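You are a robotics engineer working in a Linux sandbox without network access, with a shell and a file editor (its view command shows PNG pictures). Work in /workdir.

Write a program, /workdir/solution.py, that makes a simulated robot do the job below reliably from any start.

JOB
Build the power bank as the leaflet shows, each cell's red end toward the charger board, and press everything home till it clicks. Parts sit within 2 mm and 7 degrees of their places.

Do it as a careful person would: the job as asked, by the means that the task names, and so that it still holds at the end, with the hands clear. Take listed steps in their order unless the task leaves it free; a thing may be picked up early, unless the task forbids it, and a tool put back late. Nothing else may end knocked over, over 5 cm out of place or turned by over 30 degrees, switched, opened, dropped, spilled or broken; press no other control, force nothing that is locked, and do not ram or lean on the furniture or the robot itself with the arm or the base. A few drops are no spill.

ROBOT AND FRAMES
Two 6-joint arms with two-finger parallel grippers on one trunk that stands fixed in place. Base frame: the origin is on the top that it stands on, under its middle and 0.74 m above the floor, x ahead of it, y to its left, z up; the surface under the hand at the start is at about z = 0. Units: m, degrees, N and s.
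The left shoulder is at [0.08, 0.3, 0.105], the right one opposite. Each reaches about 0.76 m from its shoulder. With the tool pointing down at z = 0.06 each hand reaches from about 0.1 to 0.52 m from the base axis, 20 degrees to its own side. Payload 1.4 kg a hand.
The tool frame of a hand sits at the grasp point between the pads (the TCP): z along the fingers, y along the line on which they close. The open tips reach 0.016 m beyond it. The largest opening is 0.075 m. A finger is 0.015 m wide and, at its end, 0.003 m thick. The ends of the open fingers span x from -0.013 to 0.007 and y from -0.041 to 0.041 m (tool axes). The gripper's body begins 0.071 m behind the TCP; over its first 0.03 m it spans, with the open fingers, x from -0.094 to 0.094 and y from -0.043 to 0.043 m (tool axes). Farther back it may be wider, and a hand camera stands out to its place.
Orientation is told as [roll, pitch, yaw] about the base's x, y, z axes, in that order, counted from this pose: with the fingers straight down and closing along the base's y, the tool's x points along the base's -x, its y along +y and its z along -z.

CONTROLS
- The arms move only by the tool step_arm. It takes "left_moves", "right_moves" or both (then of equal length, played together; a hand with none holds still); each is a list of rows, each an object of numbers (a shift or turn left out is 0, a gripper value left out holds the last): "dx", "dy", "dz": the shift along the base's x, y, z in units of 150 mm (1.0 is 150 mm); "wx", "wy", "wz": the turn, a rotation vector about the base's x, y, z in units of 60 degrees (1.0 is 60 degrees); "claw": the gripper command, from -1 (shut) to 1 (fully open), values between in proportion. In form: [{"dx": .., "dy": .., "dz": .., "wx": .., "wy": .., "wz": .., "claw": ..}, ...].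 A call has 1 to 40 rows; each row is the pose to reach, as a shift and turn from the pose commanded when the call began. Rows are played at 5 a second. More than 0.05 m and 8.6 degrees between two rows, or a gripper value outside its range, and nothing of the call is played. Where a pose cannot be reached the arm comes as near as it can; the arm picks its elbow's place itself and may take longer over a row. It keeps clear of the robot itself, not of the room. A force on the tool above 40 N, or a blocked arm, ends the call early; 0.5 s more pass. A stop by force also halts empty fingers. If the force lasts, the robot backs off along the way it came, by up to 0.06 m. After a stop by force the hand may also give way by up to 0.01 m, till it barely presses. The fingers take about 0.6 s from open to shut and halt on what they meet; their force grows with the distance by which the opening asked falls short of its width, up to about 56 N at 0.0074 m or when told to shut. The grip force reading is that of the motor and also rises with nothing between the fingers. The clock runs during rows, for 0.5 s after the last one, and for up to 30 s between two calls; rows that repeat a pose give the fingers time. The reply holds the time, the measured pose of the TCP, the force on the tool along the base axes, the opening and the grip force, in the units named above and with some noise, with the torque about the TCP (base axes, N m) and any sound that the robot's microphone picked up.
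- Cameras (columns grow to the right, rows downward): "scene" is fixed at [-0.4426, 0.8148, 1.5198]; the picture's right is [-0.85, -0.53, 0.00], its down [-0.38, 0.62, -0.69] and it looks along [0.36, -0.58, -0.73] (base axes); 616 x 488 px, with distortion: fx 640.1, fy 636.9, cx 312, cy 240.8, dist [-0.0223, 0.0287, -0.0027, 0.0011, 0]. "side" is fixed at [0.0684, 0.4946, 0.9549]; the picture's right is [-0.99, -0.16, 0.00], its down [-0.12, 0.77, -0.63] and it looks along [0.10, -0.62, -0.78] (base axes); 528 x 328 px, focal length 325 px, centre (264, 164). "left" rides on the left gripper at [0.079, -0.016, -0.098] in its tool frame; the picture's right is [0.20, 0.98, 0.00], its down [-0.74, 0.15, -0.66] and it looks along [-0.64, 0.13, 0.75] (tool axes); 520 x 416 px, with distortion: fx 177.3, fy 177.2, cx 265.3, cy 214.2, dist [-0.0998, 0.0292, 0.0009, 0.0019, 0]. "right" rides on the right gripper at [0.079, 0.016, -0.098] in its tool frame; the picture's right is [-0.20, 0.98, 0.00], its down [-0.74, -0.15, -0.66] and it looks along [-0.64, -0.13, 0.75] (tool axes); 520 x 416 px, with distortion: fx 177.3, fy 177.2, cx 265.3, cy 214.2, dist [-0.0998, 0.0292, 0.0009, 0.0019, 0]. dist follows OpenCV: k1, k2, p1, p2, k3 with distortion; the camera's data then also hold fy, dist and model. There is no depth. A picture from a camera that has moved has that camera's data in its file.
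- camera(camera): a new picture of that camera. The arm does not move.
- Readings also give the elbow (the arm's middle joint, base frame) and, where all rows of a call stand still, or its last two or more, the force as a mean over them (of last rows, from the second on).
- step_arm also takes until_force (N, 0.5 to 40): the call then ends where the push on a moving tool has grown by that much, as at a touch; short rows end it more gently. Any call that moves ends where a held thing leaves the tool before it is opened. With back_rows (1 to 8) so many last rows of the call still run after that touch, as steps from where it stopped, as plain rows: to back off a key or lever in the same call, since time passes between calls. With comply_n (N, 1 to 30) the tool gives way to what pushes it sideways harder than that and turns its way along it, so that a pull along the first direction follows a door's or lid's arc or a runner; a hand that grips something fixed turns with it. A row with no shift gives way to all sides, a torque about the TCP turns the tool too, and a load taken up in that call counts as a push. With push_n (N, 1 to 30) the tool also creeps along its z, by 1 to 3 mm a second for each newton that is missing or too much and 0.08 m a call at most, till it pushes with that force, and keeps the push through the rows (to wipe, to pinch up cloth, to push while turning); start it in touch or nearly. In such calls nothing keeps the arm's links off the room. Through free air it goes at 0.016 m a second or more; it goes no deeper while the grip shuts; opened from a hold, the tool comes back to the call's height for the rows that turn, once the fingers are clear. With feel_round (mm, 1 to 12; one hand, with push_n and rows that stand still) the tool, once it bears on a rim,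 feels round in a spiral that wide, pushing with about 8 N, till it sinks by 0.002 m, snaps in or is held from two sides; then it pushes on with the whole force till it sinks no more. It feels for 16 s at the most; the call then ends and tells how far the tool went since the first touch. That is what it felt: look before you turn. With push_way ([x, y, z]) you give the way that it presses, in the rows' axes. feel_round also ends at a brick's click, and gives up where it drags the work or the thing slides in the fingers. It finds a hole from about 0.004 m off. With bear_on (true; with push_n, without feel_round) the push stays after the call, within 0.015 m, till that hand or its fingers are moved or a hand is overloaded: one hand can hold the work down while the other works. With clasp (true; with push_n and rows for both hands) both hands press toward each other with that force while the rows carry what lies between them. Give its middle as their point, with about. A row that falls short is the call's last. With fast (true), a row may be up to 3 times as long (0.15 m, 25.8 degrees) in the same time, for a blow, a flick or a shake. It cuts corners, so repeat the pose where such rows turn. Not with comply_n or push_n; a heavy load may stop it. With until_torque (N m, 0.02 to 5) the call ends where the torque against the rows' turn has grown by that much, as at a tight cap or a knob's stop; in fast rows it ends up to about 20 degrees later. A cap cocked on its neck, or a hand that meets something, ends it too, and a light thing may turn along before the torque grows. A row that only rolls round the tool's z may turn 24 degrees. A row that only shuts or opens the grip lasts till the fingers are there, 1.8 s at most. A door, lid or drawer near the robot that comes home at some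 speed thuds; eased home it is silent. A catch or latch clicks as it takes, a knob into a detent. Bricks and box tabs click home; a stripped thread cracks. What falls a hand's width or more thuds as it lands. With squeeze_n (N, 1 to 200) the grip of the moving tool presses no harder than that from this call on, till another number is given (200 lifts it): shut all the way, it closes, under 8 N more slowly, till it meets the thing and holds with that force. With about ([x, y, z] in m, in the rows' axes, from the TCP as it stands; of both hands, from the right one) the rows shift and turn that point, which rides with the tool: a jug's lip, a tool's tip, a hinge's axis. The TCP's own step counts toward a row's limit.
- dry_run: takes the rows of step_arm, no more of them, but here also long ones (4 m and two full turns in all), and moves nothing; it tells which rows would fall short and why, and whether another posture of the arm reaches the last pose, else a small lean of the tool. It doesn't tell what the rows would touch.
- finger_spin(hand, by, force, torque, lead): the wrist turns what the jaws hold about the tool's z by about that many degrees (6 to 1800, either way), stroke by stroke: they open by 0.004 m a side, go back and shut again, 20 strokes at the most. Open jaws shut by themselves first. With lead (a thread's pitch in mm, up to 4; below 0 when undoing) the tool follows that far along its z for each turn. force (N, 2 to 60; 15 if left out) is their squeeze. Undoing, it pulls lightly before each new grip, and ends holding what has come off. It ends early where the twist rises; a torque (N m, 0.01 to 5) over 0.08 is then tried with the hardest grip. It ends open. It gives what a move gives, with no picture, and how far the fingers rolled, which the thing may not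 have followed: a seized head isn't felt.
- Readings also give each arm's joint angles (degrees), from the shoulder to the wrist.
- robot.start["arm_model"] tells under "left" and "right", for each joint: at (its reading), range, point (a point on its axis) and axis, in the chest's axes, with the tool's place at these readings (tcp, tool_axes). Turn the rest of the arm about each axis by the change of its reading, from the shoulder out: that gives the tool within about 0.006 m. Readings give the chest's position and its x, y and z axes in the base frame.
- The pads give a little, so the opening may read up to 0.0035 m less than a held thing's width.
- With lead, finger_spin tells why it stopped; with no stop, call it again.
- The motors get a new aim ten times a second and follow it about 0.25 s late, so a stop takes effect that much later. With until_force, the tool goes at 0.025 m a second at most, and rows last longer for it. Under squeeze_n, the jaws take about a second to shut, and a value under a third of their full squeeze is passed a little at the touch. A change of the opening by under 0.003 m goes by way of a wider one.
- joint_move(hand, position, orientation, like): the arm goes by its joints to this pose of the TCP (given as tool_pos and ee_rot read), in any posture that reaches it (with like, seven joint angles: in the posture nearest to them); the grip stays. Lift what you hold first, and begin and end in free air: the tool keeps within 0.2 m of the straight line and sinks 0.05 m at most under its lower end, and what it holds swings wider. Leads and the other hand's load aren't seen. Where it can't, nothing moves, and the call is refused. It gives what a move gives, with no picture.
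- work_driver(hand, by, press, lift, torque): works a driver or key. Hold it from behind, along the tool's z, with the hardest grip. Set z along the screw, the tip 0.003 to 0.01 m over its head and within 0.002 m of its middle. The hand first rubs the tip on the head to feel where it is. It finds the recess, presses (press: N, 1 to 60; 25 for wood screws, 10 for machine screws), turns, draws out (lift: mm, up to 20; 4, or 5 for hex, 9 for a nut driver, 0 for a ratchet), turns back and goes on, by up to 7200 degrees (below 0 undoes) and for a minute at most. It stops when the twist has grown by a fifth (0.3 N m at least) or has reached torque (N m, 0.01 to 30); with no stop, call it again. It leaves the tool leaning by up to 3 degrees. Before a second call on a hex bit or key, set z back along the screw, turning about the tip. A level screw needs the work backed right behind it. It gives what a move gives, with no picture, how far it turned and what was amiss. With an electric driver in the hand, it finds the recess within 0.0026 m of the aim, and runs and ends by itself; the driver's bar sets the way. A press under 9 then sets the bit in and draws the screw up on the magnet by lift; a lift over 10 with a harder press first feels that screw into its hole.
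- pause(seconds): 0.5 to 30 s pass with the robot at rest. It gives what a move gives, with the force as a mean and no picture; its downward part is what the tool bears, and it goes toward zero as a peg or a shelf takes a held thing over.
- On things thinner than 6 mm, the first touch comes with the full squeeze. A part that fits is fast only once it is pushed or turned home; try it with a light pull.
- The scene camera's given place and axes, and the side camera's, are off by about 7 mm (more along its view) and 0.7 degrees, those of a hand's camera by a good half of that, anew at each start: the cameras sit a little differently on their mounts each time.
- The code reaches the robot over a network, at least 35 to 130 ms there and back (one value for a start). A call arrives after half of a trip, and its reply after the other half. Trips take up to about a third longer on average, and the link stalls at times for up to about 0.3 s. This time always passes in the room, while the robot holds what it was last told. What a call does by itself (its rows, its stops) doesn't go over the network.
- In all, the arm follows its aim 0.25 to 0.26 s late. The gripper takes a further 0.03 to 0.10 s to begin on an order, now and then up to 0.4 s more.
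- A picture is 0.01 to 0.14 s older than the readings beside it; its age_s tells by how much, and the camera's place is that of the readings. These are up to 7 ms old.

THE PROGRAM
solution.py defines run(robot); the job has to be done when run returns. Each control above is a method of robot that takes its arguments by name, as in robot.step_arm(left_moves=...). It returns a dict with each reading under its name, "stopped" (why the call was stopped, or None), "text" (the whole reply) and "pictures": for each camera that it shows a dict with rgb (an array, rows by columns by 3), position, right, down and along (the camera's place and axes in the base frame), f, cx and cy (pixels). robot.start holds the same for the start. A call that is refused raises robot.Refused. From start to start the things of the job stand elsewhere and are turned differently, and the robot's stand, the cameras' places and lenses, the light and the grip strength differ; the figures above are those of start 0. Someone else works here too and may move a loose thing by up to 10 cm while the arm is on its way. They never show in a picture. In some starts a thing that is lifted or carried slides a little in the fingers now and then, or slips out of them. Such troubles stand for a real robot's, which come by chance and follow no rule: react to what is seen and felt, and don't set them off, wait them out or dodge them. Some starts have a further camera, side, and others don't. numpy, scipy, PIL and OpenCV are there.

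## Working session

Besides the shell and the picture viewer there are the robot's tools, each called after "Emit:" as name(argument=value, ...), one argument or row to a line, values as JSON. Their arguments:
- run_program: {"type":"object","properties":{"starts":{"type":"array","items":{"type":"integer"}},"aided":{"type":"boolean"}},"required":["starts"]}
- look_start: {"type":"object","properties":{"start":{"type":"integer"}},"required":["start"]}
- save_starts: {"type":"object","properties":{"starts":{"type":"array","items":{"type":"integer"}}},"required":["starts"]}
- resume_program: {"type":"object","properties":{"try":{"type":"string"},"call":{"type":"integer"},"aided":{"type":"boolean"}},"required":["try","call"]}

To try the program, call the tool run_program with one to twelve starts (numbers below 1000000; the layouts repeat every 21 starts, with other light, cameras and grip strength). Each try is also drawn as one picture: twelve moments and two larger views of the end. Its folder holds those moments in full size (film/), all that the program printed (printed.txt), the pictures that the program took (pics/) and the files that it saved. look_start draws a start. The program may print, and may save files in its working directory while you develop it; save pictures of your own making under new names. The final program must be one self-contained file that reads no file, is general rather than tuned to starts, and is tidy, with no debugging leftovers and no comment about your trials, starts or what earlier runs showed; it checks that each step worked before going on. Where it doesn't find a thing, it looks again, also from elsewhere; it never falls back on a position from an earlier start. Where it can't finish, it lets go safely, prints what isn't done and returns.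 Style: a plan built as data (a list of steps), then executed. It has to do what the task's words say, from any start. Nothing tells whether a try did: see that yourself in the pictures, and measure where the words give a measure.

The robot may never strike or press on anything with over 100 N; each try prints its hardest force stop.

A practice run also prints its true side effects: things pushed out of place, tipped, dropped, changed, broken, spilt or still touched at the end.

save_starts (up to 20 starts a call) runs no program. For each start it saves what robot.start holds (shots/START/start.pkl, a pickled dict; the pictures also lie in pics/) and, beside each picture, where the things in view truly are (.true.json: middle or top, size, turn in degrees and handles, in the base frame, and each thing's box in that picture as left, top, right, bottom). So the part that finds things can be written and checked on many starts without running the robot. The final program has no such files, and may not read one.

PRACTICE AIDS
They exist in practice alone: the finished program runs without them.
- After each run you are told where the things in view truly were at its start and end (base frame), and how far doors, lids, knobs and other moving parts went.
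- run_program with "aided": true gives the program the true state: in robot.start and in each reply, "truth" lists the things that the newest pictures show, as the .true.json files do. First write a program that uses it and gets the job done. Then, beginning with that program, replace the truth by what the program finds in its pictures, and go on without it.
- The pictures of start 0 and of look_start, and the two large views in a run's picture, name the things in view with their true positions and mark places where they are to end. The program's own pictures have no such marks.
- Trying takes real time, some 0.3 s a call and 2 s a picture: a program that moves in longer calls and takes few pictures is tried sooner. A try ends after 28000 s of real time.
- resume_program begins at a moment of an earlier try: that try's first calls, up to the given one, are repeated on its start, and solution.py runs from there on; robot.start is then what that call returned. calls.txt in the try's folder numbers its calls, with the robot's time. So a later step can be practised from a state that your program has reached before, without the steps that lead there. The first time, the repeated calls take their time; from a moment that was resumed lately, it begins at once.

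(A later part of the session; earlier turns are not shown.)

```bash
cd /workdir; wc -l src/*.py w/*.py; cat src/a_geom.py src/b_shapes.py
```

```text
   109 src/a_geom.py
   235 src/b_shapes.py
   256 src/c_vision.py
   207 src/d_arm.py
   102 src/e_kit.py
   112 src/f_room.py
   122 src/g_grips.py
   253 src/h_bench.py
   158 src/i_work.py
    19 src/j_plan.py
    77 w/ba.py
    26 w/ba_board.py
    27 w/ba_fing.py
    58 w/ba_fing2.py
    33 w/ba_shell.py
  1573 w/bank.py
   106 w/base.py
    14 w/cmp.py
    48 w/dev.py
     4 w/ed.py
    19 w/fit_shell.py
   100 w/hook.py
    40 w/jfit.py
    26 w/kcal.py
    15 w/lay.py
    15 w/o1.py
     6 w/o2.py
    11 w/o3.py
    28 w/plantest.py
    28 w/shapefit.py
    24 w/show.py
     5 w/t1.py
    13 w/t10.py
     8 w/t11.py
    21 w/t12.py
    19 w/t13.py
     9 w/t14.py
     9 w/t15.py
    16 w/t16.py
    14 w/t17.py
    17 w/t18.py
    15 w/t19.py
    22 w/t2.py
    31 w/t20.py
     8 w/t21.py
    13 w/t3.py
    38 w/t4.py
    16 w/t5.py
     9 w/t6.py
    17 w/t7.py
    10 w/t8.py
    20 w/t9.py
    11 w/util.py
    94 w/vis0.py
  4286 total
"""Builds the power bank with the right arm, guided by its hand camera.

Lengths are in mm and angles in degrees. A pose is a 4 x 4 matrix. The hand's frame is the
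tool's, moved out to the middle between the fingertips. A part's frame lies in the middle of
its underside and has the shell's axes once the part is seated; the shell's x runs from the
board to the far end.
"""
import contextlib
import functools
import itertools
from dataclasses import dataclass, field

import cv2
import numpy as np
from scipy.spatial import ConvexHull
from scipy.spatial.transform import Rotation


class Trouble(Exception):
    """An attempt did not come off; the step may be tried again."""


class Unreachable(Trouble):
    """The arm cannot get to a pose; it has not moved."""


# ---------------------------------------------------------------- poses

def frame(origin=(0, 0, 0), turn=(0, 0, 0)):
    """The pose with this origin and this rotation vector."""
    pose = np.eye(4)
    pose[:3, :3] = cv2.Rodrigues(np.radians(np.array(turn, float)))[0]
    pose[:3, 3] = origin
    return pose


def from_axes(origin, x, y, z):
    u, _, v = np.linalg.svd(np.array([x, y, z], float).T)
    pose = frame(origin)
    pose[:3, :3] = u @ v
    return pose


def inverse(pose):
    out = np.eye(4)
    out[:3, :3] = pose[:3, :3].T
    out[:3, 3] = -pose[:3, :3].T @ pose[:3, 3]
    return out


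def carry(pose, points):
    return np.asarray(points, float) @ pose[:3, :3].T + pose[:3, 3]


def nudged(pose, step):
    """The pose shifted by step[:3] and turned about its own origin by step[3:], in outer axes."""
    out = frame(turn=step[3:]) @ pose
    out[:3, 3] = pose[:3, 3] + step[:3]
    return out


def offset(pose, origin):
    """The step that takes origin to pose; undoes nudged."""
    turn = Rotation.from_matrix(pose[:3, :3] @ origin[:3, :3].T).as_rotvec(degrees=True)
    return np.r_[pose[:3, 3] - origin[:3, 3], turn]


def raised(pose, height):
    return frame((0, 0, height)) @ pose


def levelled(pose, height=0):
    return frame((*pose[:2, 3], height), (0, 0, heading(pose[:3, 0])))


def length(vectors):
    return np.linalg.norm(vectors, axis=-1)


def unit(vectors):
    vectors = np.asarray(vectors, float)
    return vectors / np.maximum(length(vectors), 1e-12)[..., None]


def heading(vector):
    return np.degrees(np.arctan2(vector[1], vector[0]))


def direction(angle):
    return np.array([np.cos(np.radians(angle)), np.sin(np.radians(angle)), 0])


def wrapped(angle):
    return (angle + 180) % 360 - 180


def angle_between(a, b):
    return np.degrees(np.arccos(np.clip(unit(a) @ unit(b), -1, 1)))


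def spread(*deviations):
    return np.diag(np.square(deviations, dtype=float))


UP = np.array([0, 0, 1.0])
DOWN = frame(turn=(0, 180, 0))
TIP = frame((0, 0, 16))


# ---------------------------------------------------------------- shapes

# For each colour, the mix of red, green and blue that rises at an edge into it.
TINTS = {
    'white': (1, 0, 0), 'black': (-0.6, -0.8, -0.6), 'green': (-0.8, 1, -0.4),
    'red': (1, -1, 0), 'orange': (0.8, -0.2, -0.6), 'yellow': (0.5, 0.3, -0.8),
    'blue': (-0.7, -0.5, 1.1), 'cyan': (-0.3, 0.4, 0.4), 'gap': (0.7, 0, -1.1),
    'silver': (0.5, 0, 0.5), 'circuit': (-1, 1.2, -0.5), 'peg': (0.5, -1.5, 0), 'plus': (1, -1, 0),
}
COLOURS, TINT_TABLE = list(TINTS), np.array(list(TINTS.values()))


@dataclass
class Edges:
    """Points on edges, each with the way along the edge, the way into its colour, and that colour."""
    points: np.ndarray
    along: np.ndarray
    inward: np.ndarray
    colours: np.ndarray

    def __getitem__(self, chosen):
        return Edges(*(column[chosen] for column in vars(self).values()))

    def __len__(self):
        return len(self.points)

    @staticmethod
    def joined(pieces):
        return Edges(*(np.concatenate(column) for column in zip(*(vars(p).values() for p in pieces))))


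def line(a, b, inward, colour, step=2.0):
    a, b = np.array(a, float), np.array(b, float)
    count = max(1, round(length(b - a) / step))
    points = a + (np.arange(count)[:, None] + 0.5) / count * (b - a)
    return Edges(points, *(np.array([row] * count) for row in (unit(b - a), unit(inward), COLOURS.index(colour))))


def rectangle(x, y, z, colour, step=1.5):
    corners = np.array([(x[0], y[0], z), (x[1], y[0], z), (x[1], y[1], z), (x[0], y[1], z)], float)
    return [line(a + 0.1 * (b - a), b - 0.1 * (b - a), np.cross(UP, b - a), colour, step)
            for a, b in zip(corners, np.roll(corners, -1, 0))]


class Solid:
    """A convex body. Its outline serves to fit poses if it has a colour, or one to stand out against."""

    def __init__(self, points, colour=None, against=None, step=2.0):
        hull = ConvexHull(np.array(points, float))
        self.corners, self.colour = hull.points[hull.vertices], colour
        self.planes = np.unique(hull.equations.round(5) + 0.0, axis=0)
        self.middle = self.corners.mean(0)
        self.radius = length(self.corners - self.middle).max()
        self.edges = None
        if colour or against:
            touches = np.abs(self.corners @ self.planes[:, :3].T + self.planes[:, 3]) < 0.003
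            pieces, faces = [], []
            for i, j in itertools.combinations(range(len(self.corners)), 2):
                normals = self.planes[touches[i] & touches[j], :3]
                if len(normals) == 2:
                    inward = normals.sum(0) * (1 if against else -1)
                    pieces.append(line(self.corners[i], self.corners[j], inward, colour or against, step))
                    faces += [normals] * len(pieces[-1])
            self.edges, self.faces = Edges.joined(pieces), np.array(faces)

    def outline(self, eye):
        facing = np.einsum('nij,nj->ni', self.faces, eye - self.edges.points) > 0
        return self.edges[facing[:, 0] != facing[:, 1]]

    def distance(self, points):
        return (points @ self.planes[:, :3].T + self.planes[:, 3]).max(-1)

    def crossing(self, eye, points, margin=0.0):
        """How far before each point the ray from the eye enters the body (nan: it does not)."""
        rays = points - eye
        rate = unit(rays) @ self.planes[:, :3].T
        reach = (margin - self.planes[:, 3] - self.planes[:, :3] @ eye) / np.where(rate == 0, 1e-9, rate)
        enter = np.where(rate < 0, reach, 0).max(1)
        leave = np.where(rate >= 0, reach, np.inf).min(1)
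        return np.where(leave > enter, length(rays) - enter, np.nan)


def box(x, y, z, colour=None, **options):
    return Solid(list(itertools.product(x, y, z)), colour, **options)


def rod(a, b, radius, colour=None, sides=20, **options):
    a, b = np.array(a, float), np.array(b, float)
    across = np.linalg.svd((b - a)[None])[2][1:]
    ring = np.array([direction(360 * k / sides)[:2] for k in range(sides)]) @ across
    ring *= 2 * radius / (1 + np.cos(np.pi / sides))
    return Solid(np.vstack([a + ring, b + ring]), colour, **options)


def slab(x, y, z, rounding, colour, **options):
    """A plate with rounded corners that reaches x and y to either side."""
    arc = [rounding * (direction(a)[:2] - 1) + (x, y) for a in (0, 45, 90)]
    return Solid([(u * p[0], v * p[1], h) for p in arc for u in (-1, 1) for v in (-1, 1) for h in z],
                 colour, **options)


class Shape:
    """Solids, and marks: edges on their upper faces."""

    def __init__(self, solids, marks=()):
        self.solids, self.marks = solids, list(marks)
        self.corners = np.vstack([s.corners for s in solids])
        self.middle = (self.corners.min(0) + self.corners.max(0)) / 2
        self.radius = length(self.corners - self.middle).max()

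    def edges(self, eye):
        """The edges that can be seen from the eye, which is given in the shape's frame."""
        pieces = [m[m.points[:, 2] < eye[2]] for m in self.marks]
        for solid in self.solids:
            if solid.edges is not None:
                outline = solid.outline(eye)
                beside = outline.points - 0.4 * outline.inward
                for other in self.solids:
                    if other is not solid and solid.colour and other.colour == solid.colour:
                        free = np.isnan(other.crossing(eye, beside))
                        outline, beside = outline[free], beside[free]
                pieces.append(outline)
        edges = Edges.joined(pieces)
        return edges[~self.hides(eye, edges.points, -0.15)]

    def hides(self, eye, points, margin):
        hidden = np.zeros(len(points), bool)
        for solid in self.solids:
            hidden |= solid.crossing(eye, points, margin) > 0
        return hidden

    def distance(self, points):
        return np.min([solid.distance(points) for solid in self.solids], 0)


def finger_points(side, opening):
    """A finger's front and back corners, inside and outside, at its tip, its knee and its root."""
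    levels = ((0, 7, -6.9, 0, 2.8), (-26.7, 6.9, -29, 1.3, 7.7), (-51, 7.1, -49.6, 2.5, 17.7))
    return np.array([[(x, side * (opening / 2 + y), z) for x in (front, back) for y in (inner, outer)]
                     for z, front, back, inner, outer in levels])


def finger_edges(opening):
    """The fingers' outline as the hand camera sees it, when nearly shut or fully open."""
    pieces = []
    for side in (-1, 1):
        tip, knee, root = finger_points(side, opening)
        inner = 2 if side < 0 or opening > 55 else 0
        for a, b, start, end, inward, step in (
                (tip[1], knee[1], 0.15, 0.85, (0, -side, 0), 2), (knee[1], root[1], 0.1, 1, (0, -side, 0), 2),
                (tip[0], tip[1], 0.35, 0.65, (-1, 0, 0), 0.2), (tip[inner], root[inner], 0.1, 0.8, (0, side, 0), 3)):
            pieces.append(line(a + start * (b - a), a + end * (b - a), inward, 'black', step))
    return Edges.joined(pieces)


def finger_skin(side):
    """Points all over a finger of the shut hand, a little longer and thicker than it looks."""
    corners = finger_points(side, 0)
    corners[:, 1::2, 1] += 0.7 * side
    rings = [np.array([np.interp(depth, -corners[:, 0, 2], column) for column in corners.reshape(3, 12).T]).reshape(4, 3)
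             for depth in np.r_[0:12:1.5, 12:52:3]]
    return np.vstack([np.linspace(ring[k], ring[k + 2], int(length(ring[k + 2] - ring[k]) / 2.5) + 2)
                      for ring in rings for k in (0, 1)]) + (0, 0, 1.8)


SKIN = {side: finger_skin(side) for side in (-1, 1)}
FINGERS = {side: Shape([Solid(finger_points(side, 0)[k:k + 2].reshape(-1, 3)) for k in (0, 1)])
           for side in (-1, 1)}
GRIPPER = Shape([box((-70, 8), (-62, 62), (-130, -51))])


PLUS_SIGNS = np.array([(x, y, 3.9) for x in (-47, 23.2) for y in (-22.05, 0, 22.05)])


def shell_shape():
    solids = [box((-89, 89), (-34, 34), (0, 3.9)),
              box((-60.5, -58.5), (-32, 32), (0, 15.8))]
    marks = []
    for s in (-1, 1):
        solids += [box((-53, 81), (9.9 * s, 12.1 * s), (0, 10.7)), box((-89, 89), (32 * s, 34 * s), (0, 24)),
                   box((87 * s, 89 * s), (-34, 34), (0, 24))]
        for edge, inward in ((0, -s), (2, s)):
            marks.append(line((s * (89 - edge), -29, 24), (s * (89 - edge), 29, 24), (inward, 0, 0), 'white'))
            marks += [line((a, s * (34 - edge), 24), (b, s * (34 - edge), 24), (0, inward, 0), 'white', 2.5)
                      for a, b in ((-84, -31), (-11, 39), (59, 84))]
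        marks.append(line((s - 59.5, -28, 15.8), (s - 59.5, 28, 15.8), (-s, 0, 0), 'white', 3.5))
        for middle, arm in itertools.product(PLUS_SIGNS, map(direction, range(0, 360, 90))):
            side = s * np.cross(UP, arm)
            marks.append(line(middle + 1.5 * arm + 0.6 * side, middle + 2.5 * arm + 0.6 * side, -side, 'plus'))
    return Shape(solids, marks)


def board_shape():
    sockets = [((-11.3, 2.1), (14.45, 27.3)), ((-11.3, 2.1), (-27.3, -14.45))]
    solids = [box((-11.6, 11.6), (-30, 30), (0, 1.6), 'circuit'),
              rod((5.35, -11.35, 1.6), (5.35, -11.35, 8), 1.6, 'peg', 8, step=1.2)]
    solids += [box(x, y, (1.6, 7.3)) for x, y in sockets]
    for s in (-1, 1):
        solids += [box((7.35 * s, 8.3 * s), (-6.8, 12.8), (1.6, 3.1), 'peg'),
                   box((-7.8, 7.8), (3 + 9.3 * s, 3 + 10.3 * s), (1.6, 3.1), 'peg')]
    return Shape(solids, [edge for x, y in sockets for edge in rectangle(x, y, 7.3, 'silver', 2.5)])


def display_shape():
    bars = [rectangle((-4.55, 4.55), (y - 1.15, y + 1.15), 15.2, 'cyan') for y in (-5.45, -1.82, 1.82, 5.45)]
    return Shape([box((-7, 7), (-9, 9), (0, 15.2), 'black', step=1.2)], sum(bars, []))


def strip_shape(colour):
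    discs = [rod((1.5 * s, y, 8.6), (1.9 * s, y, 8.6), 5, sides=12, against=colour)
             for y in (-22.1, 0, 22.1) for s in (-1, 1)]
    brows = [line((1.5 * s, -30, 16.7), (1.5 * s, 30, 16.7), -UP, colour, 1.5) for s in (-1, 1) if colour == 'black']
    return Shape([box((-1.5, 1.5), (-31, 31), (0, 17), colour)] + discs, brows)


def strap_shape():
    wedges = [Solid([(x, y + w * s, z) for x in (-7, 7) for s in (-1, 1) for w, z in ((1.5, 0), (4.7, 4.4))], 'orange')
              for y in (-11, 11)]
    return Shape([box((-7, 7), (-34, 34), (4.4, 6), 'orange')] + wedges)


def lid_shape():
    return Shape([slab(89, 34, (3, 5.4), 4.3, 'blue', step=3), box((-86.5, 86.5), (-31.5, 31.5), (1, 3))],
                 rectangle((-81.5, -65.7), (-6.8, 12.4), 5.4, 'gap'))


SHAPES = {
    'shell': shell_shape(), 'board': board_shape(), 'display': display_shape(),
    'strap': strap_shape(), 'lid': lid_shape(),
    'cap': Shape([rod((0, 0, 0), (0, 0, 15), 4, 'blue')]),
    'cell': Shape([rod((-23, 0, 0), (32.2, 0, 0), 8.9, 'green'), rod((-32.2, 0, 0), (-23, 0, 0), 9, 'red')]),
    'red strip': strip_shape('red'), 'yellow strip': strip_shape('yellow'), 'black strip': strip_shape('black'),
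}
```

```bash
cd /workdir; cat src/c_vision.py src/d_arm.py
```

```text
# ---------------------------------------------------------------- pictures

# For each colour, its first and last hue, its least and most saturation, and its least value.
HUES = {
    'red': (-15, 16, 0.42, 1, 0.15), 'orange': (16, 36, 0.45, 1, 0.2), 'yellow': (36, 62, 0.45, 1, 0.2),
    'green': (105, 170, 0.38, 1, 0.1), 'circuit': (95, 175, 0.13, 1, 0.1), 'cyan': (172, 210, 0.22, 1, 0.33),
    'blue': (206, 240, 0.28, 1, 0.15), 'table': (90, 168, 0.09, 0.33, 0.25),
}


class Lens:
    def __init__(self, picture):
        self.focal = np.array([picture['f'], picture.get('fy', picture['f'])])
        self.centre = np.array([picture['cx'], picture['cy']]) - 0.5
        self.bend = picture.get('dist', (0, 0, 0, 0, 0))
        self.size = np.array(picture['rgb'].shape[1::-1])

    def bent(self, flat):
        k1, k2, p1, p2, k3 = self.bend
        x, y = flat[..., 0], flat[..., 1]
        r = x * x + y * y
        gain = 1 + r * (k1 + r * (k2 + r * k3))
        return np.stack([x * gain + 2 * p1 * x * y + p2 * (r + 2 * x * x),
                         y * gain + 2 * p2 * x * y + p1 * (r + 2 * y * y)], -1)

    def pixels(self, points):
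        return self.bent(points[..., :2] / np.maximum(points[..., 2:], 1)) * self.focal + self.centre

    def rays(self, pixels):
        flat = wanted = (np.asarray(pixels, float) - self.centre) / self.focal
        for _ in range(20):
            flat = flat + 0.6 * (wanted - self.bent(flat))
        return np.concatenate([flat, np.ones_like(flat[..., :1])], -1)

    def holds(self, pixels, border=4):
        return ((pixels > border) & (pixels < self.size - 1 - border)).all(-1)


def sample(image, pixels, way=cv2.INTER_CUBIC):
    flat = np.clip(pixels.reshape(-1, 2), -9, 9999).astype(np.float32)
    rows = np.vstack([flat, np.zeros((512 - len(flat) % 512, 2), np.float32)]).reshape(-1, 512, 2)
    values = cv2.remap(image, rows, None, way, borderMode=cv2.BORDER_REPLICATE)
    return values.reshape(-1, *image.shape[2:])[:len(flat)].reshape(pixels.shape[:-1] + image.shape[2:])


@dataclass
class Fit:
    """A pose found in a picture, with the share of the edges in view that bear it out."""
    pose: np.ndarray
    doubt: np.ndarray
    support: float = 0.0
    seen: float = 0.0


def blended(a, b):
    """The pose that best agrees with two fits."""
    gain = a.doubt @ np.linalg.inv(a.doubt + b.doubt)
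    return Fit(nudged(a.pose, gain @ offset(b.pose, a.pose)), a.doubt - gain @ a.doubt, b.support, b.seen)


class View:
    """A picture of the hand camera, with the hand's pose and opening when it was taken."""

    def __init__(self, rgb, lens, joints, hand, mount, opening):
        self.rgb, self.lens, self.joints, self.opening = rgb, lens, joints, opening
        self.hand, self.mount = hand, mount

    @property
    def camera(self):
        return self.hand @ self.mount

    def mask(self, colour):
        hue, saturation, value = hsv_of(self)
        if colour in ('white', 'silver'):
            return (value > 0.36) & (saturation < 0.2) & ((np.abs(hue - 190) > 110) | (saturation < 0.06))
        if colour == 'black':
            return (value < 0.3) & (saturation < 0.3)
        if colour == 'shade':
            return (value < 0.62 * cv2.morphologyEx(value, cv2.MORPH_CLOSE, np.ones((17, 17)))) & (value < 0.25)
        first, last, palest, fullest, darkest = HUES[colour]
        return ((hue - first) % 360 < last - first) & (saturation > palest) & (saturation <= fullest) & (value > darkest)

    def shows(self, colour, points):
        """1 for the points that show the colour, 0 for those that do not, nan for those out of sight."""
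        shown = sample(self.mask(colour).astype(np.uint8), self.pixels(points), cv2.INTER_NEAREST)
        return np.where(self.in_sight(points), shown, np.nan)

    def patches(self, colour, height):
        """The patches of a colour as rectangles on a level: middle, length, width and heading."""
        mask = cv2.morphologyEx(self.mask(colour).astype(np.uint8), cv2.MORPH_CLOSE, np.ones((3, 3), np.uint8))
        for contour in cv2.findContours(mask, cv2.RETR_EXTERNAL, cv2.CHAIN_APPROX_NONE)[0]:
            if cv2.contourArea(contour) >= 6:
                points = self.on_level(contour[::len(contour) // 40 + 1, 0], height)
                if length(points - self.camera[:3, 3]).max() < 520:
                    middle, (a, b), angle = cv2.minAreaRect(points[:, :2].astype(np.float32))
                    yield np.r_[middle, height], max(a, b), min(a, b), angle + 90 * (b > a)

    def tint_at(self, points, colour):
        return sample(self.rgb, self.pixels(points)) @ TINTS[colour]

    def pixels(self, points):
        return self.lens.pixels(carry(inverse(self.camera), points))

    def on_level(self, pixels, height):
        """Where the rays through these pixels meet the level plane at that height."""
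        rays, eye = self.lens.rays(pixels) @ self.camera[:3, :3].T, self.camera[:3, 3]
        return eye + rays * ((height - eye[2]) / np.minimum(rays[..., 2], -1e-3))[..., None]

    def in_sight(self, points, others=()):
        """Which points are in the picture and hidden neither by the hand nor by the other shapes."""
        eye, clear = self.camera[:3, 3], self.lens.holds(self.pixels(points))
        hand = [(FINGERS[s], self.hand @ frame((0, s * self.opening / 2, 0))) for s in (-1, 1)]
        for shape, pose in hand + [(GRIPPER, self.hand)] + list(others):
            middle = carry(pose, shape.middle) - eye
            near = clear & (length(np.cross(unit(points - eye), middle)) < shape.radius + 2)
            if near.any():
                back = inverse(pose)
                clear[near] = ~shape.hides(carry(back, eye), carry(back, points[near]), 0.7)
        return clear

    def edges(self, shape, pose, others=()):
        """The shape's edges in sight, and which share of those that face the camera they are."""
        edges = shape.edges(carry(inverse(pose), self.camera[:3, 3]))
        clear = self.in_sight(carry(pose, edges.points), others)
        return edges[clear], clear.sum() / max(len(edges), 1)

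    def traced(self, edges, pose):
        """The edges' pixels, and there the ways along them and into their colour."""
        lay = inverse(self.camera) @ pose
        pixels, ahead, inside = (self.lens.pixels(carry(lay, edges.points + 0.05 * way))
                                 for way in (0, edges.along, edges.inward))
        along = unit(ahead - pixels)
        across = along[:, ::-1] * (1, -1)
        return pixels, along, across * np.sign((across * (inside - pixels)).sum(1))[:, None]

    def misses(self, edges, pose, reach):
        """How many pixels off the picture shows each edge, how surely, and how a step would move it."""
        pixels, along, across = self.traced(edges, pose)
        steps = np.arange(-reach - 1, reach + 1.1, 0.5)
        grid = (pixels[:, None, None] + steps[:, None, None] * across[:, None, None] +
                np.array([-0.8, 0, 0.8])[:, None] * along[:, None, None])
        profile = np.einsum('nstc,nc->ns', sample(self.rgb, grid), TINT_TABLE[edges.colours]) / 3
        rise, steps = profile[:, 2:] - profile[:, :-2], steps[2:-2]
        before, here, after = rise[:, :-2], rise[:, 1:-1], rise[:, 2:]
        merit = np.where((here >= before) & (here > after), np.minimum(here, 30), 0)
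        best = np.arange(len(edges)), (merit * np.exp(-0.8 * (steps / reach) ** 2)).argmax(1)
        vertex = (before - after)[best] / np.minimum((before - 2 * here + after)[best], -1e-6)
        points, back = carry(pose, edges.points), inverse(self.camera)
        moves = np.stack([((self.lens.pixels(carry(back, points + 0.01 * axis)) - pixels) * across).sum(1)
                          for axis in np.eye(3)], 1) / 0.01
        turns = np.radians(np.cross(points - pose[:3, 3], moves))
        return (steps[best[1]] + np.clip(vertex, -2, 2) / 4, np.clip(merit[best] / 8 - 0.3, 0, 1),
                np.hstack([moves, turns]), edges.colours)

    def fit(self, shape, guess, doubt, others=(), start=None, reach=4):
        """The shape's pose in this picture; doubt is the covariance of the guess."""
        pose = guess if start is None else start
        for turn, reach in enumerate((reach, reach, (reach + 2) // 2, 2, 2, 2)):
            if turn % 2 == 0:
                edges, seen = self.edges(shape, pose, others)
            if len(edges) < 8:
                return Fit(guess, doubt)
            step, cover, agree = settle_edges([self.misses(edges, pose, reach)], offset(guess, pose), doubt, reach)
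            pose = nudged(pose, step)
        return Fit(pose, cover, agree, seen)

    def loosened(self, fit, slack):
        """The fit with more doubt: the slack, and its distance, which a single picture tells poorly."""
        ray = np.r_[fit.pose[:3, 3] - self.camera[:3, 3], 0, 0, 0] / 30
        return Fit(fit.pose, fit.doubt + slack + np.outer(ray, ray), fit.support, fit.seen)

    def likeness(self, shape, pose, others=()):
        """The least share, over the shape's colours, of its edges that have their colour inside them."""
        edges, _ = self.edges(shape, pose, others)
        if len(edges) < 8:
            return 0
        pixels, _, across = self.traced(edges, pose)
        shares = [1]
        for index in np.unique(edges.colours):
            mine = edges.colours == index
            if COLOURS[index] in (*HUES, 'black') and mine.sum() >= 6:
                mask = self.mask(COLOURS[index]).astype(np.uint8)
                inside = [sample(mask, pixels[mine] + k * across[mine], cv2.INTER_NEAREST) for k in (1, 2, 3)]
                shares.append(np.max(inside, 0).mean())
        return min(shares)

    def search(self, shape, poses, span, others=(), keep=3, step=1.5):
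        """Those of the poses, each shifted on its level by up to span, that suit the picture best."""
        found = []
        for pose in poses:
            edges, seen = self.edges(shape, pose, others)
            if len(edges) < 8:
                continue
            edges = edges[::len(edges) // 70 + 1]
            pixels, _, across = self.traced(edges, pose)
            points = carry(pose, edges.points)
            rates = np.array([self.pixels(points + axis) - pixels for axis in np.eye(3)[:2]])
            axes = [np.linspace(-span, span, 2 * int(min(span * np.median(length(r)) / step, 24)) + 3) for r in rates]
            shifts = np.stack(np.meshgrid(*axes), -1).reshape(-1, 2)
            spots = np.rint(pixels + np.tensordot(shifts, rates, 1)).astype(int)
            u, v = np.clip(spots, 0, self.lens.size - 1).transpose(2, 0, 1)
            mix = (across[:, :, None] * TINT_TABLE[edges.colours][:, None]).reshape(-1, 6).astype(np.float32)
            rise = np.einsum('snc,nc->sn', slopes_of(self)[v, u], mix)
            merit = np.clip(rise / 7, -0.3, 1).mean(1) * min(1, 0.5 + seen)
            found.append((merit.max(), frame((*shifts[merit.argmax()], 0)) @ pose))
        return [pose for _, pose in sorted(found, key=lambda f: -f[0])[:keep]]


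@functools.lru_cache(4)
def hsv_of(view):
    return cv2.split(cv2.cvtColor(cv2.GaussianBlur(view.rgb, (0, 0), 0.6) / 255, cv2.COLOR_RGB2HSV))


@functools.lru_cache(2)
def slopes_of(view):
    soft = cv2.GaussianBlur(view.rgb, (0, 0), 1.0)
    return np.dstack([cv2.Sobel(soft, cv2.CV_32F, *way) / 8 for way in ((1, 0), (0, 1))])


def settle_edges(measures, pull, doubt, reach):
    """The step that best meets the measured edges and the guess, its covariance, and the share met."""
    miss, sure, slope, colours = (np.concatenate(column) for column in zip(*measures))
    blurs = colours[:, None] == np.unique(colours)
    slope, pull = np.c_[slope, blurs], np.r_[pull, np.zeros(blurs.shape[1])]
    prior = np.eye(len(pull)) / 0.3 ** 2
    prior[:6, :6] = np.linalg.inv(doubt)
    worth = min(1, 40 / len(miss)) / 0.3 ** 2
    step = np.zeros(len(pull))
    for width in reach * np.array([1, 0.6, 0.4, 0.3]):
        weight = worth * sure / (1 + ((miss - slope @ step) / width) ** 2) ** 2
        cover = np.linalg.inv(slope.T @ (slope * weight[:, None]) + prior)
        step = cover @ (slope.T @ (weight * miss) + prior @ pull)
    agree = (np.abs(miss - slope @ step) < 0.8) & (sure > 0.3)
    return step[:6], cover[:6, :6], agree.mean()


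def find_mount(views, given):
    """The camera's true pose in the hand's frame, from the outline of the fingers in the views."""
    alike = [View(v.rgb, v.lens, v.joints, np.eye(4), given, v.opening) for v in views]
    edges = [finger_edges(v.opening) for v in views]
    open_views = [v for v in alike if v.opening > 70]
    bright = cv2.GaussianBlur(np.percentile([v.rgb.mean(2) for v in open_views], 80, 0).astype(np.float32), (0, 0), 1)
    outline = finger_edges(75)

    def contrast(shift):
        pixels, _, across = open_views[0].traced(outline, frame(shift))
        return np.minimum(sample(bright, pixels - 1.5 * across) - sample(bright, pixels + 1.5 * across), 50).mean()

    pose = frame(max(itertools.product(range(-12, 13, 2), range(-10, 11, 2), range(-12, 13, 4)), key=contrast))
    for reach in (5, 4, 3, 2, 2, 2):
        measures = [v.misses(e, pose, reach) for v, e in zip(alike, edges)]
        step, _, _ = settle_edges(measures, offset(np.eye(4), pose), spread(5, 5, 5, 0.3, 0.3, 0.3), reach)
        pose = nudged(pose, step)
    return inverse(pose) @ given


# ---------------------------------------------------------------- the arm

JOINTS = [0, 1, 3, 4, 5, 6]
STIFFNESS = np.array([85, 85, 85, 10, 10, 10]) * np.pi / 180 * 1000
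DRAG = np.array([0.3, 0.42, 0.55, 0.45, 0.4, 0.35])
SHIVER = np.array([1.3, 1.7, -1.7, 1.3, -1.3, 1.3])


class Chain:
    """The arm's kinematics, with errors: offsets of the joints, the stand's height and lean, the sag."""

    # Joint offsets, their sag under the hand's weight, the stand's height and lean, the hand's mounting.
    USUAL = np.array([0, 0, 0, 0, 0, 0.16, 0.03, 0.95, 1.3, 0, 0, -0.77, -1.4, 0, 0, 0.1, 0])
    DOUBTS = np.array([3, 3, 3, 3, 3, 0.03, 0.05, 0.25, 0.3, 1.5, 0.2, 0.2, 0.6, 0.8, 0.7, 0.2, 0.2])

    def __init__(self, start):
        model, chest = start['arm_model']['right'], np.array(start['chest position'])
        self.zero, self.limits = np.array(model['at'])[JOINTS], np.array(model['range'])[JOINTS]
        self.points = 1000 * (np.array(model['point'])[JOINTS] + chest)
        self.axes = unit(np.array(model['axis'])[JOINTS])
        self.rest = from_axes(1000 * (model['tcp'] + chest), *model['tool_axes']) @ TIP
        self.foot = self.points[0] * (1, 1, 0)
        self.set_errors(np.zeros(len(self.DOUBTS)))

    def set_errors(self, errors):
        self.errors = errors
        self.offsets, self.sag = np.r_[0, errors[:5]], np.r_[0, errors[5:9], 0]
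        self.stand = frame((0, 0, errors[9]), (*errors[10:12], 0))
        self.hand = self.rest @ frame(errors[12:15], (*errors[15:17], 0))

    def stiff_links(self, angles):
        pose, points, axes = self.stand, [], []
        for point, axis, angle in zip(self.points, self.axes, np.radians(angles)):
            points.append(pose[:3, :3] @ point + pose[:3, 3])
            axes.append(pose[:3, :3] @ axis)
            turn = np.eye(4)
            turn[:3, :3] = cv2.Rodrigues(axis * angle)[0]
            turn[:3, 3] = point - turn[:3, :3] @ point
            pose = pose @ turn
        return pose @ self.hand, np.array(points), np.array(axes)

    def links(self, joints):
        """The hand's pose, and a point on each joint's axis and that axis."""
        angles = joints + self.offsets - self.zero
        pose, points, axes = self.stiff_links(angles)
        if not self.sag.any():
            return pose, points, axes
        levers = carry(pose, (-40, 0, -110)) - points
        return self.stiff_links(angles + self.sag * (levers[:, 0] * axes[:, 1] - levers[:, 1] * axes[:, 0]) / 100)

    def pose(self, joints):
        return self.links(joints)[0]

    def rates(self, joints):
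        """The hand's pose, and the step that it makes for a degree of each joint."""
        pose, points, axes = self.links(joints)
        return pose, np.vstack([np.radians(np.cross(axes, pose[:3, 3] - points)).T, axes.T])

    def solve(self, pose, joints=None):
        """The joint angles for a pose of the hand, or None."""
        if joints is None:
            wrist = carry(pose, (-45, 0, -150)) - self.foot
            swing = heading(wrist)
            joints = np.array([swing, 15, 95, 60, 90, wrapped(swing - heading(np.cross(pose[:3, 1], UP)))])
        for _ in range(20):
            now, rates = self.rates(joints)
            error = offset(pose, now)
            if np.abs(error).max() < 1e-3:
                return joints
            change = np.linalg.solve(rates.T @ rates + 1e-5 * np.eye(6), rates.T @ error)
            joints = joints + change * min(1, 30 / np.abs(change).max())
        return None

    def calibrate(self, sights):
        """Fits the errors to sights of one thing at rest: pairs of a view and the thing's fit there."""
        held = [inverse(view.hand) @ fit.pose for view, fit in sights]
        weights = [np.linalg.cholesky(np.linalg.inv(fit.doubt + spread(0.5, 0.5, 0.5, 0.2, 0.2, 0.2))).T
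                   for _, fit in sights]

        def thing(guess):
            return frame((guess[0], guess[1], 0), (0, 0, guess[2]))

        def misfit(guess):
            self.set_errors(guess[3:])
            return np.concatenate([weight @ offset(self.pose(view.joints) @ lay, thing(guess))
                                   for (view, _), lay, weight in zip(sights, held, weights)])

        first = sights[0][1].pose
        guess = np.r_[first[:2, 3], heading(first[:3, 0]), self.errors]
        prior = np.diag(np.r_[0, 0, 0, self.DOUBTS ** -2.0])
        for width in (1000, 1000, 10, 4, 3):
            gaps = misfit(guess)
            slopes = np.array([misfit(guess + 0.05 * step) - gaps for step in np.eye(len(guess))]) / 0.05
            trust = np.repeat(1 / (1 + (length(gaps.reshape(-1, 6)) / width) ** 2), 6)
            guess = guess - np.linalg.solve(slopes * trust @ slopes.T + prior,
                                            slopes * trust @ gaps + prior @ (guess - np.r_[0, 0, 0, self.USUAL]))
        return thing(guess), length(misfit(guess).reshape(-1, 6))

    def slack(self, joints):
        return np.minimum(joints - self.limits[:, 0], self.limits[:, 1] - joints).min()


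class Arm:
    """The right arm. Its soft joints are steered one by one, allowing for their friction."""

    def __init__(self, robot):
        self.robot = robot
        self.snaps = self.pops = 0
        self.told, self.chain = Chain(robot.start), Chain(robot.start)
        self.chain.set_errors(Chain.USUAL)
        self.read(robot.start)
        self.aim, self.goal = self.reading, self.joints
        self.trim = np.zeros(6)

    def read(self, reply):
        turn = Rotation.from_euler('xyz', reply['right_ee_rot'], degrees=True).as_rotvec(degrees=True)
        self.reading = frame(1000 * np.array(reply['right_tool_pos']), turn) @ DOWN
        rough = np.array(reply['right_joint angles'])[JOINTS]
        joints = self.told.solve(self.reading @ TIP, rough)
        self.joints = rough if joints is None else joints
        self.opening = 1000 * reply['right_width']
        heard = ' '.join(line for line in reply['text'].splitlines() if line.startswith('heard'))
        self.snaps += heard.count('snap') + heard.count('click')
        self.pops += heard.count('pop')
        self.force = np.array(reply.get('right_mean force', reply['right_force']))

    @property
    def pose(self):
        return self.chain.pose(self.joints)

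    def solve(self, pose):
        joints = self.chain.solve(pose, self.goal)
        if joints is None:
            raise Trouble('a pose is out of reach')
        return joints

    def rows(self, poses, opening=None):
        claw = {} if opening is None else {'claw': float(np.clip(opening / 37.5 - 1, -1, 1))}
        steps = [offset(pose, self.aim) / np.repeat((150, 60), 3) for pose in poses]
        return [dict(zip(('dx', 'dy', 'dz', 'wx', 'wy', 'wz'), step.tolist()), **claw) for step in steps]

    def allows(self, path, opening=None):
        """Whether the robot itself finds the path, and a shiver at its end, in reach and clear of its body."""
        path = path[::-(len(path) // 36 + 1)][::-1] + [path[-1] + SHIVER, path[-1] - SHIVER]
        rows = self.rows([self.told.pose(joints) @ inverse(TIP) for joints in path], opening)
        return 'fall short' not in self.robot.dry_run(right_moves=rows)['text']

    def play(self, path, opening=None, **options):
        """Sends the joint angles of the path as rows; tells whether all of them were played."""
        poses, last = [], self.aim
        for joints in path:
            pose = self.told.pose(joints + self.trim) @ inverse(TIP)
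            step = offset(pose, last)
            count = int(max(length(step[:3]) / 45, length(step[3:]) / 8)) + 1
            poses += [nudged(last, step * (k + 1) / count) for k in range(count)]
            last = pose
        self.goal = path[-1]
        for first in range(0, len(poses), 40):
            some = poses[first:first + 40]
            reply = self.robot.step_arm(right_moves=self.rows(some, opening), **options)
            self.read(reply)
            if reply['stopped'] or 'out of reach' in reply['text'] or 'would meet' in reply['text']:
                self.aim, self.goal = self.reading, self.joints
                return False
            self.aim = some[-1]
        return True

    def glide(self, pose, opening=None, pace=8, push=0, start=None):
        """Goes straight to the pose, leading each joint by its friction, and pushes down there (N)."""
        start = self.chain.pose(self.goal) if start is None else start
        step = offset(pose, start)
        count = int(max(length(step[:3]) / pace, length(step[3:]) / 5)) + 1
        path = [self.solve(nudged(start, step * k / count)) for k in range(count + 1)]
        led = [b + DRAG * np.clip((b - a) / (0.1 / count), -1, 1) for a, b in zip(path, path[1:])]
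        if push:
            bend = -push * np.degrees(self.chain.rates(path[-1])[1][2]) / STIFFNESS
            led += [led[-1] + bend * share for share in np.linspace(0, 1, int(push / 3) + 2)[1:]]
        done = self.play(led + led[-1:], opening)
        if done:
            self.goal = path[-1]
        return done

    def shiver(self, joints, opening=None):
        """Goes to the joint angles with a dying shiver, which frees the joints from their friction."""
        return self.play([joints + SHIVER * size * (-1) ** k for k, size in enumerate(np.linspace(1, 0, 12))], opening)

    def settle(self, pose, within=0.7, opening=None, tries=4):
        """Brings the fingertips to the pose, as read from the joints; returns how far off they stay."""
        joints = self.solve(pose)
        for _ in range(tries):
            if not self.shiver(joints, opening):
                raise Trouble('the arm was stopped')
            error = offset(self.pose, pose)
            if length(error[:3]) < 4:
                self.trim = np.clip(self.trim + 0.3 * (joints - self.joints), -0.8, 0.8)
            if length(error[:2]) < within and abs(error[2]) < 2 * within:
                break
        return length(error[:2])

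    def grip(self, opening, squeeze=None, rows=4):
        """Moves the fingers alone."""
        reply = self.robot.step_arm(right_moves=self.rows([self.aim] * rows, opening), **({'squeeze_n': squeeze} if squeeze else {}))
        self.read(reply)
        if reply['stopped']:
            self.aim, self.goal = self.reading, self.joints
```

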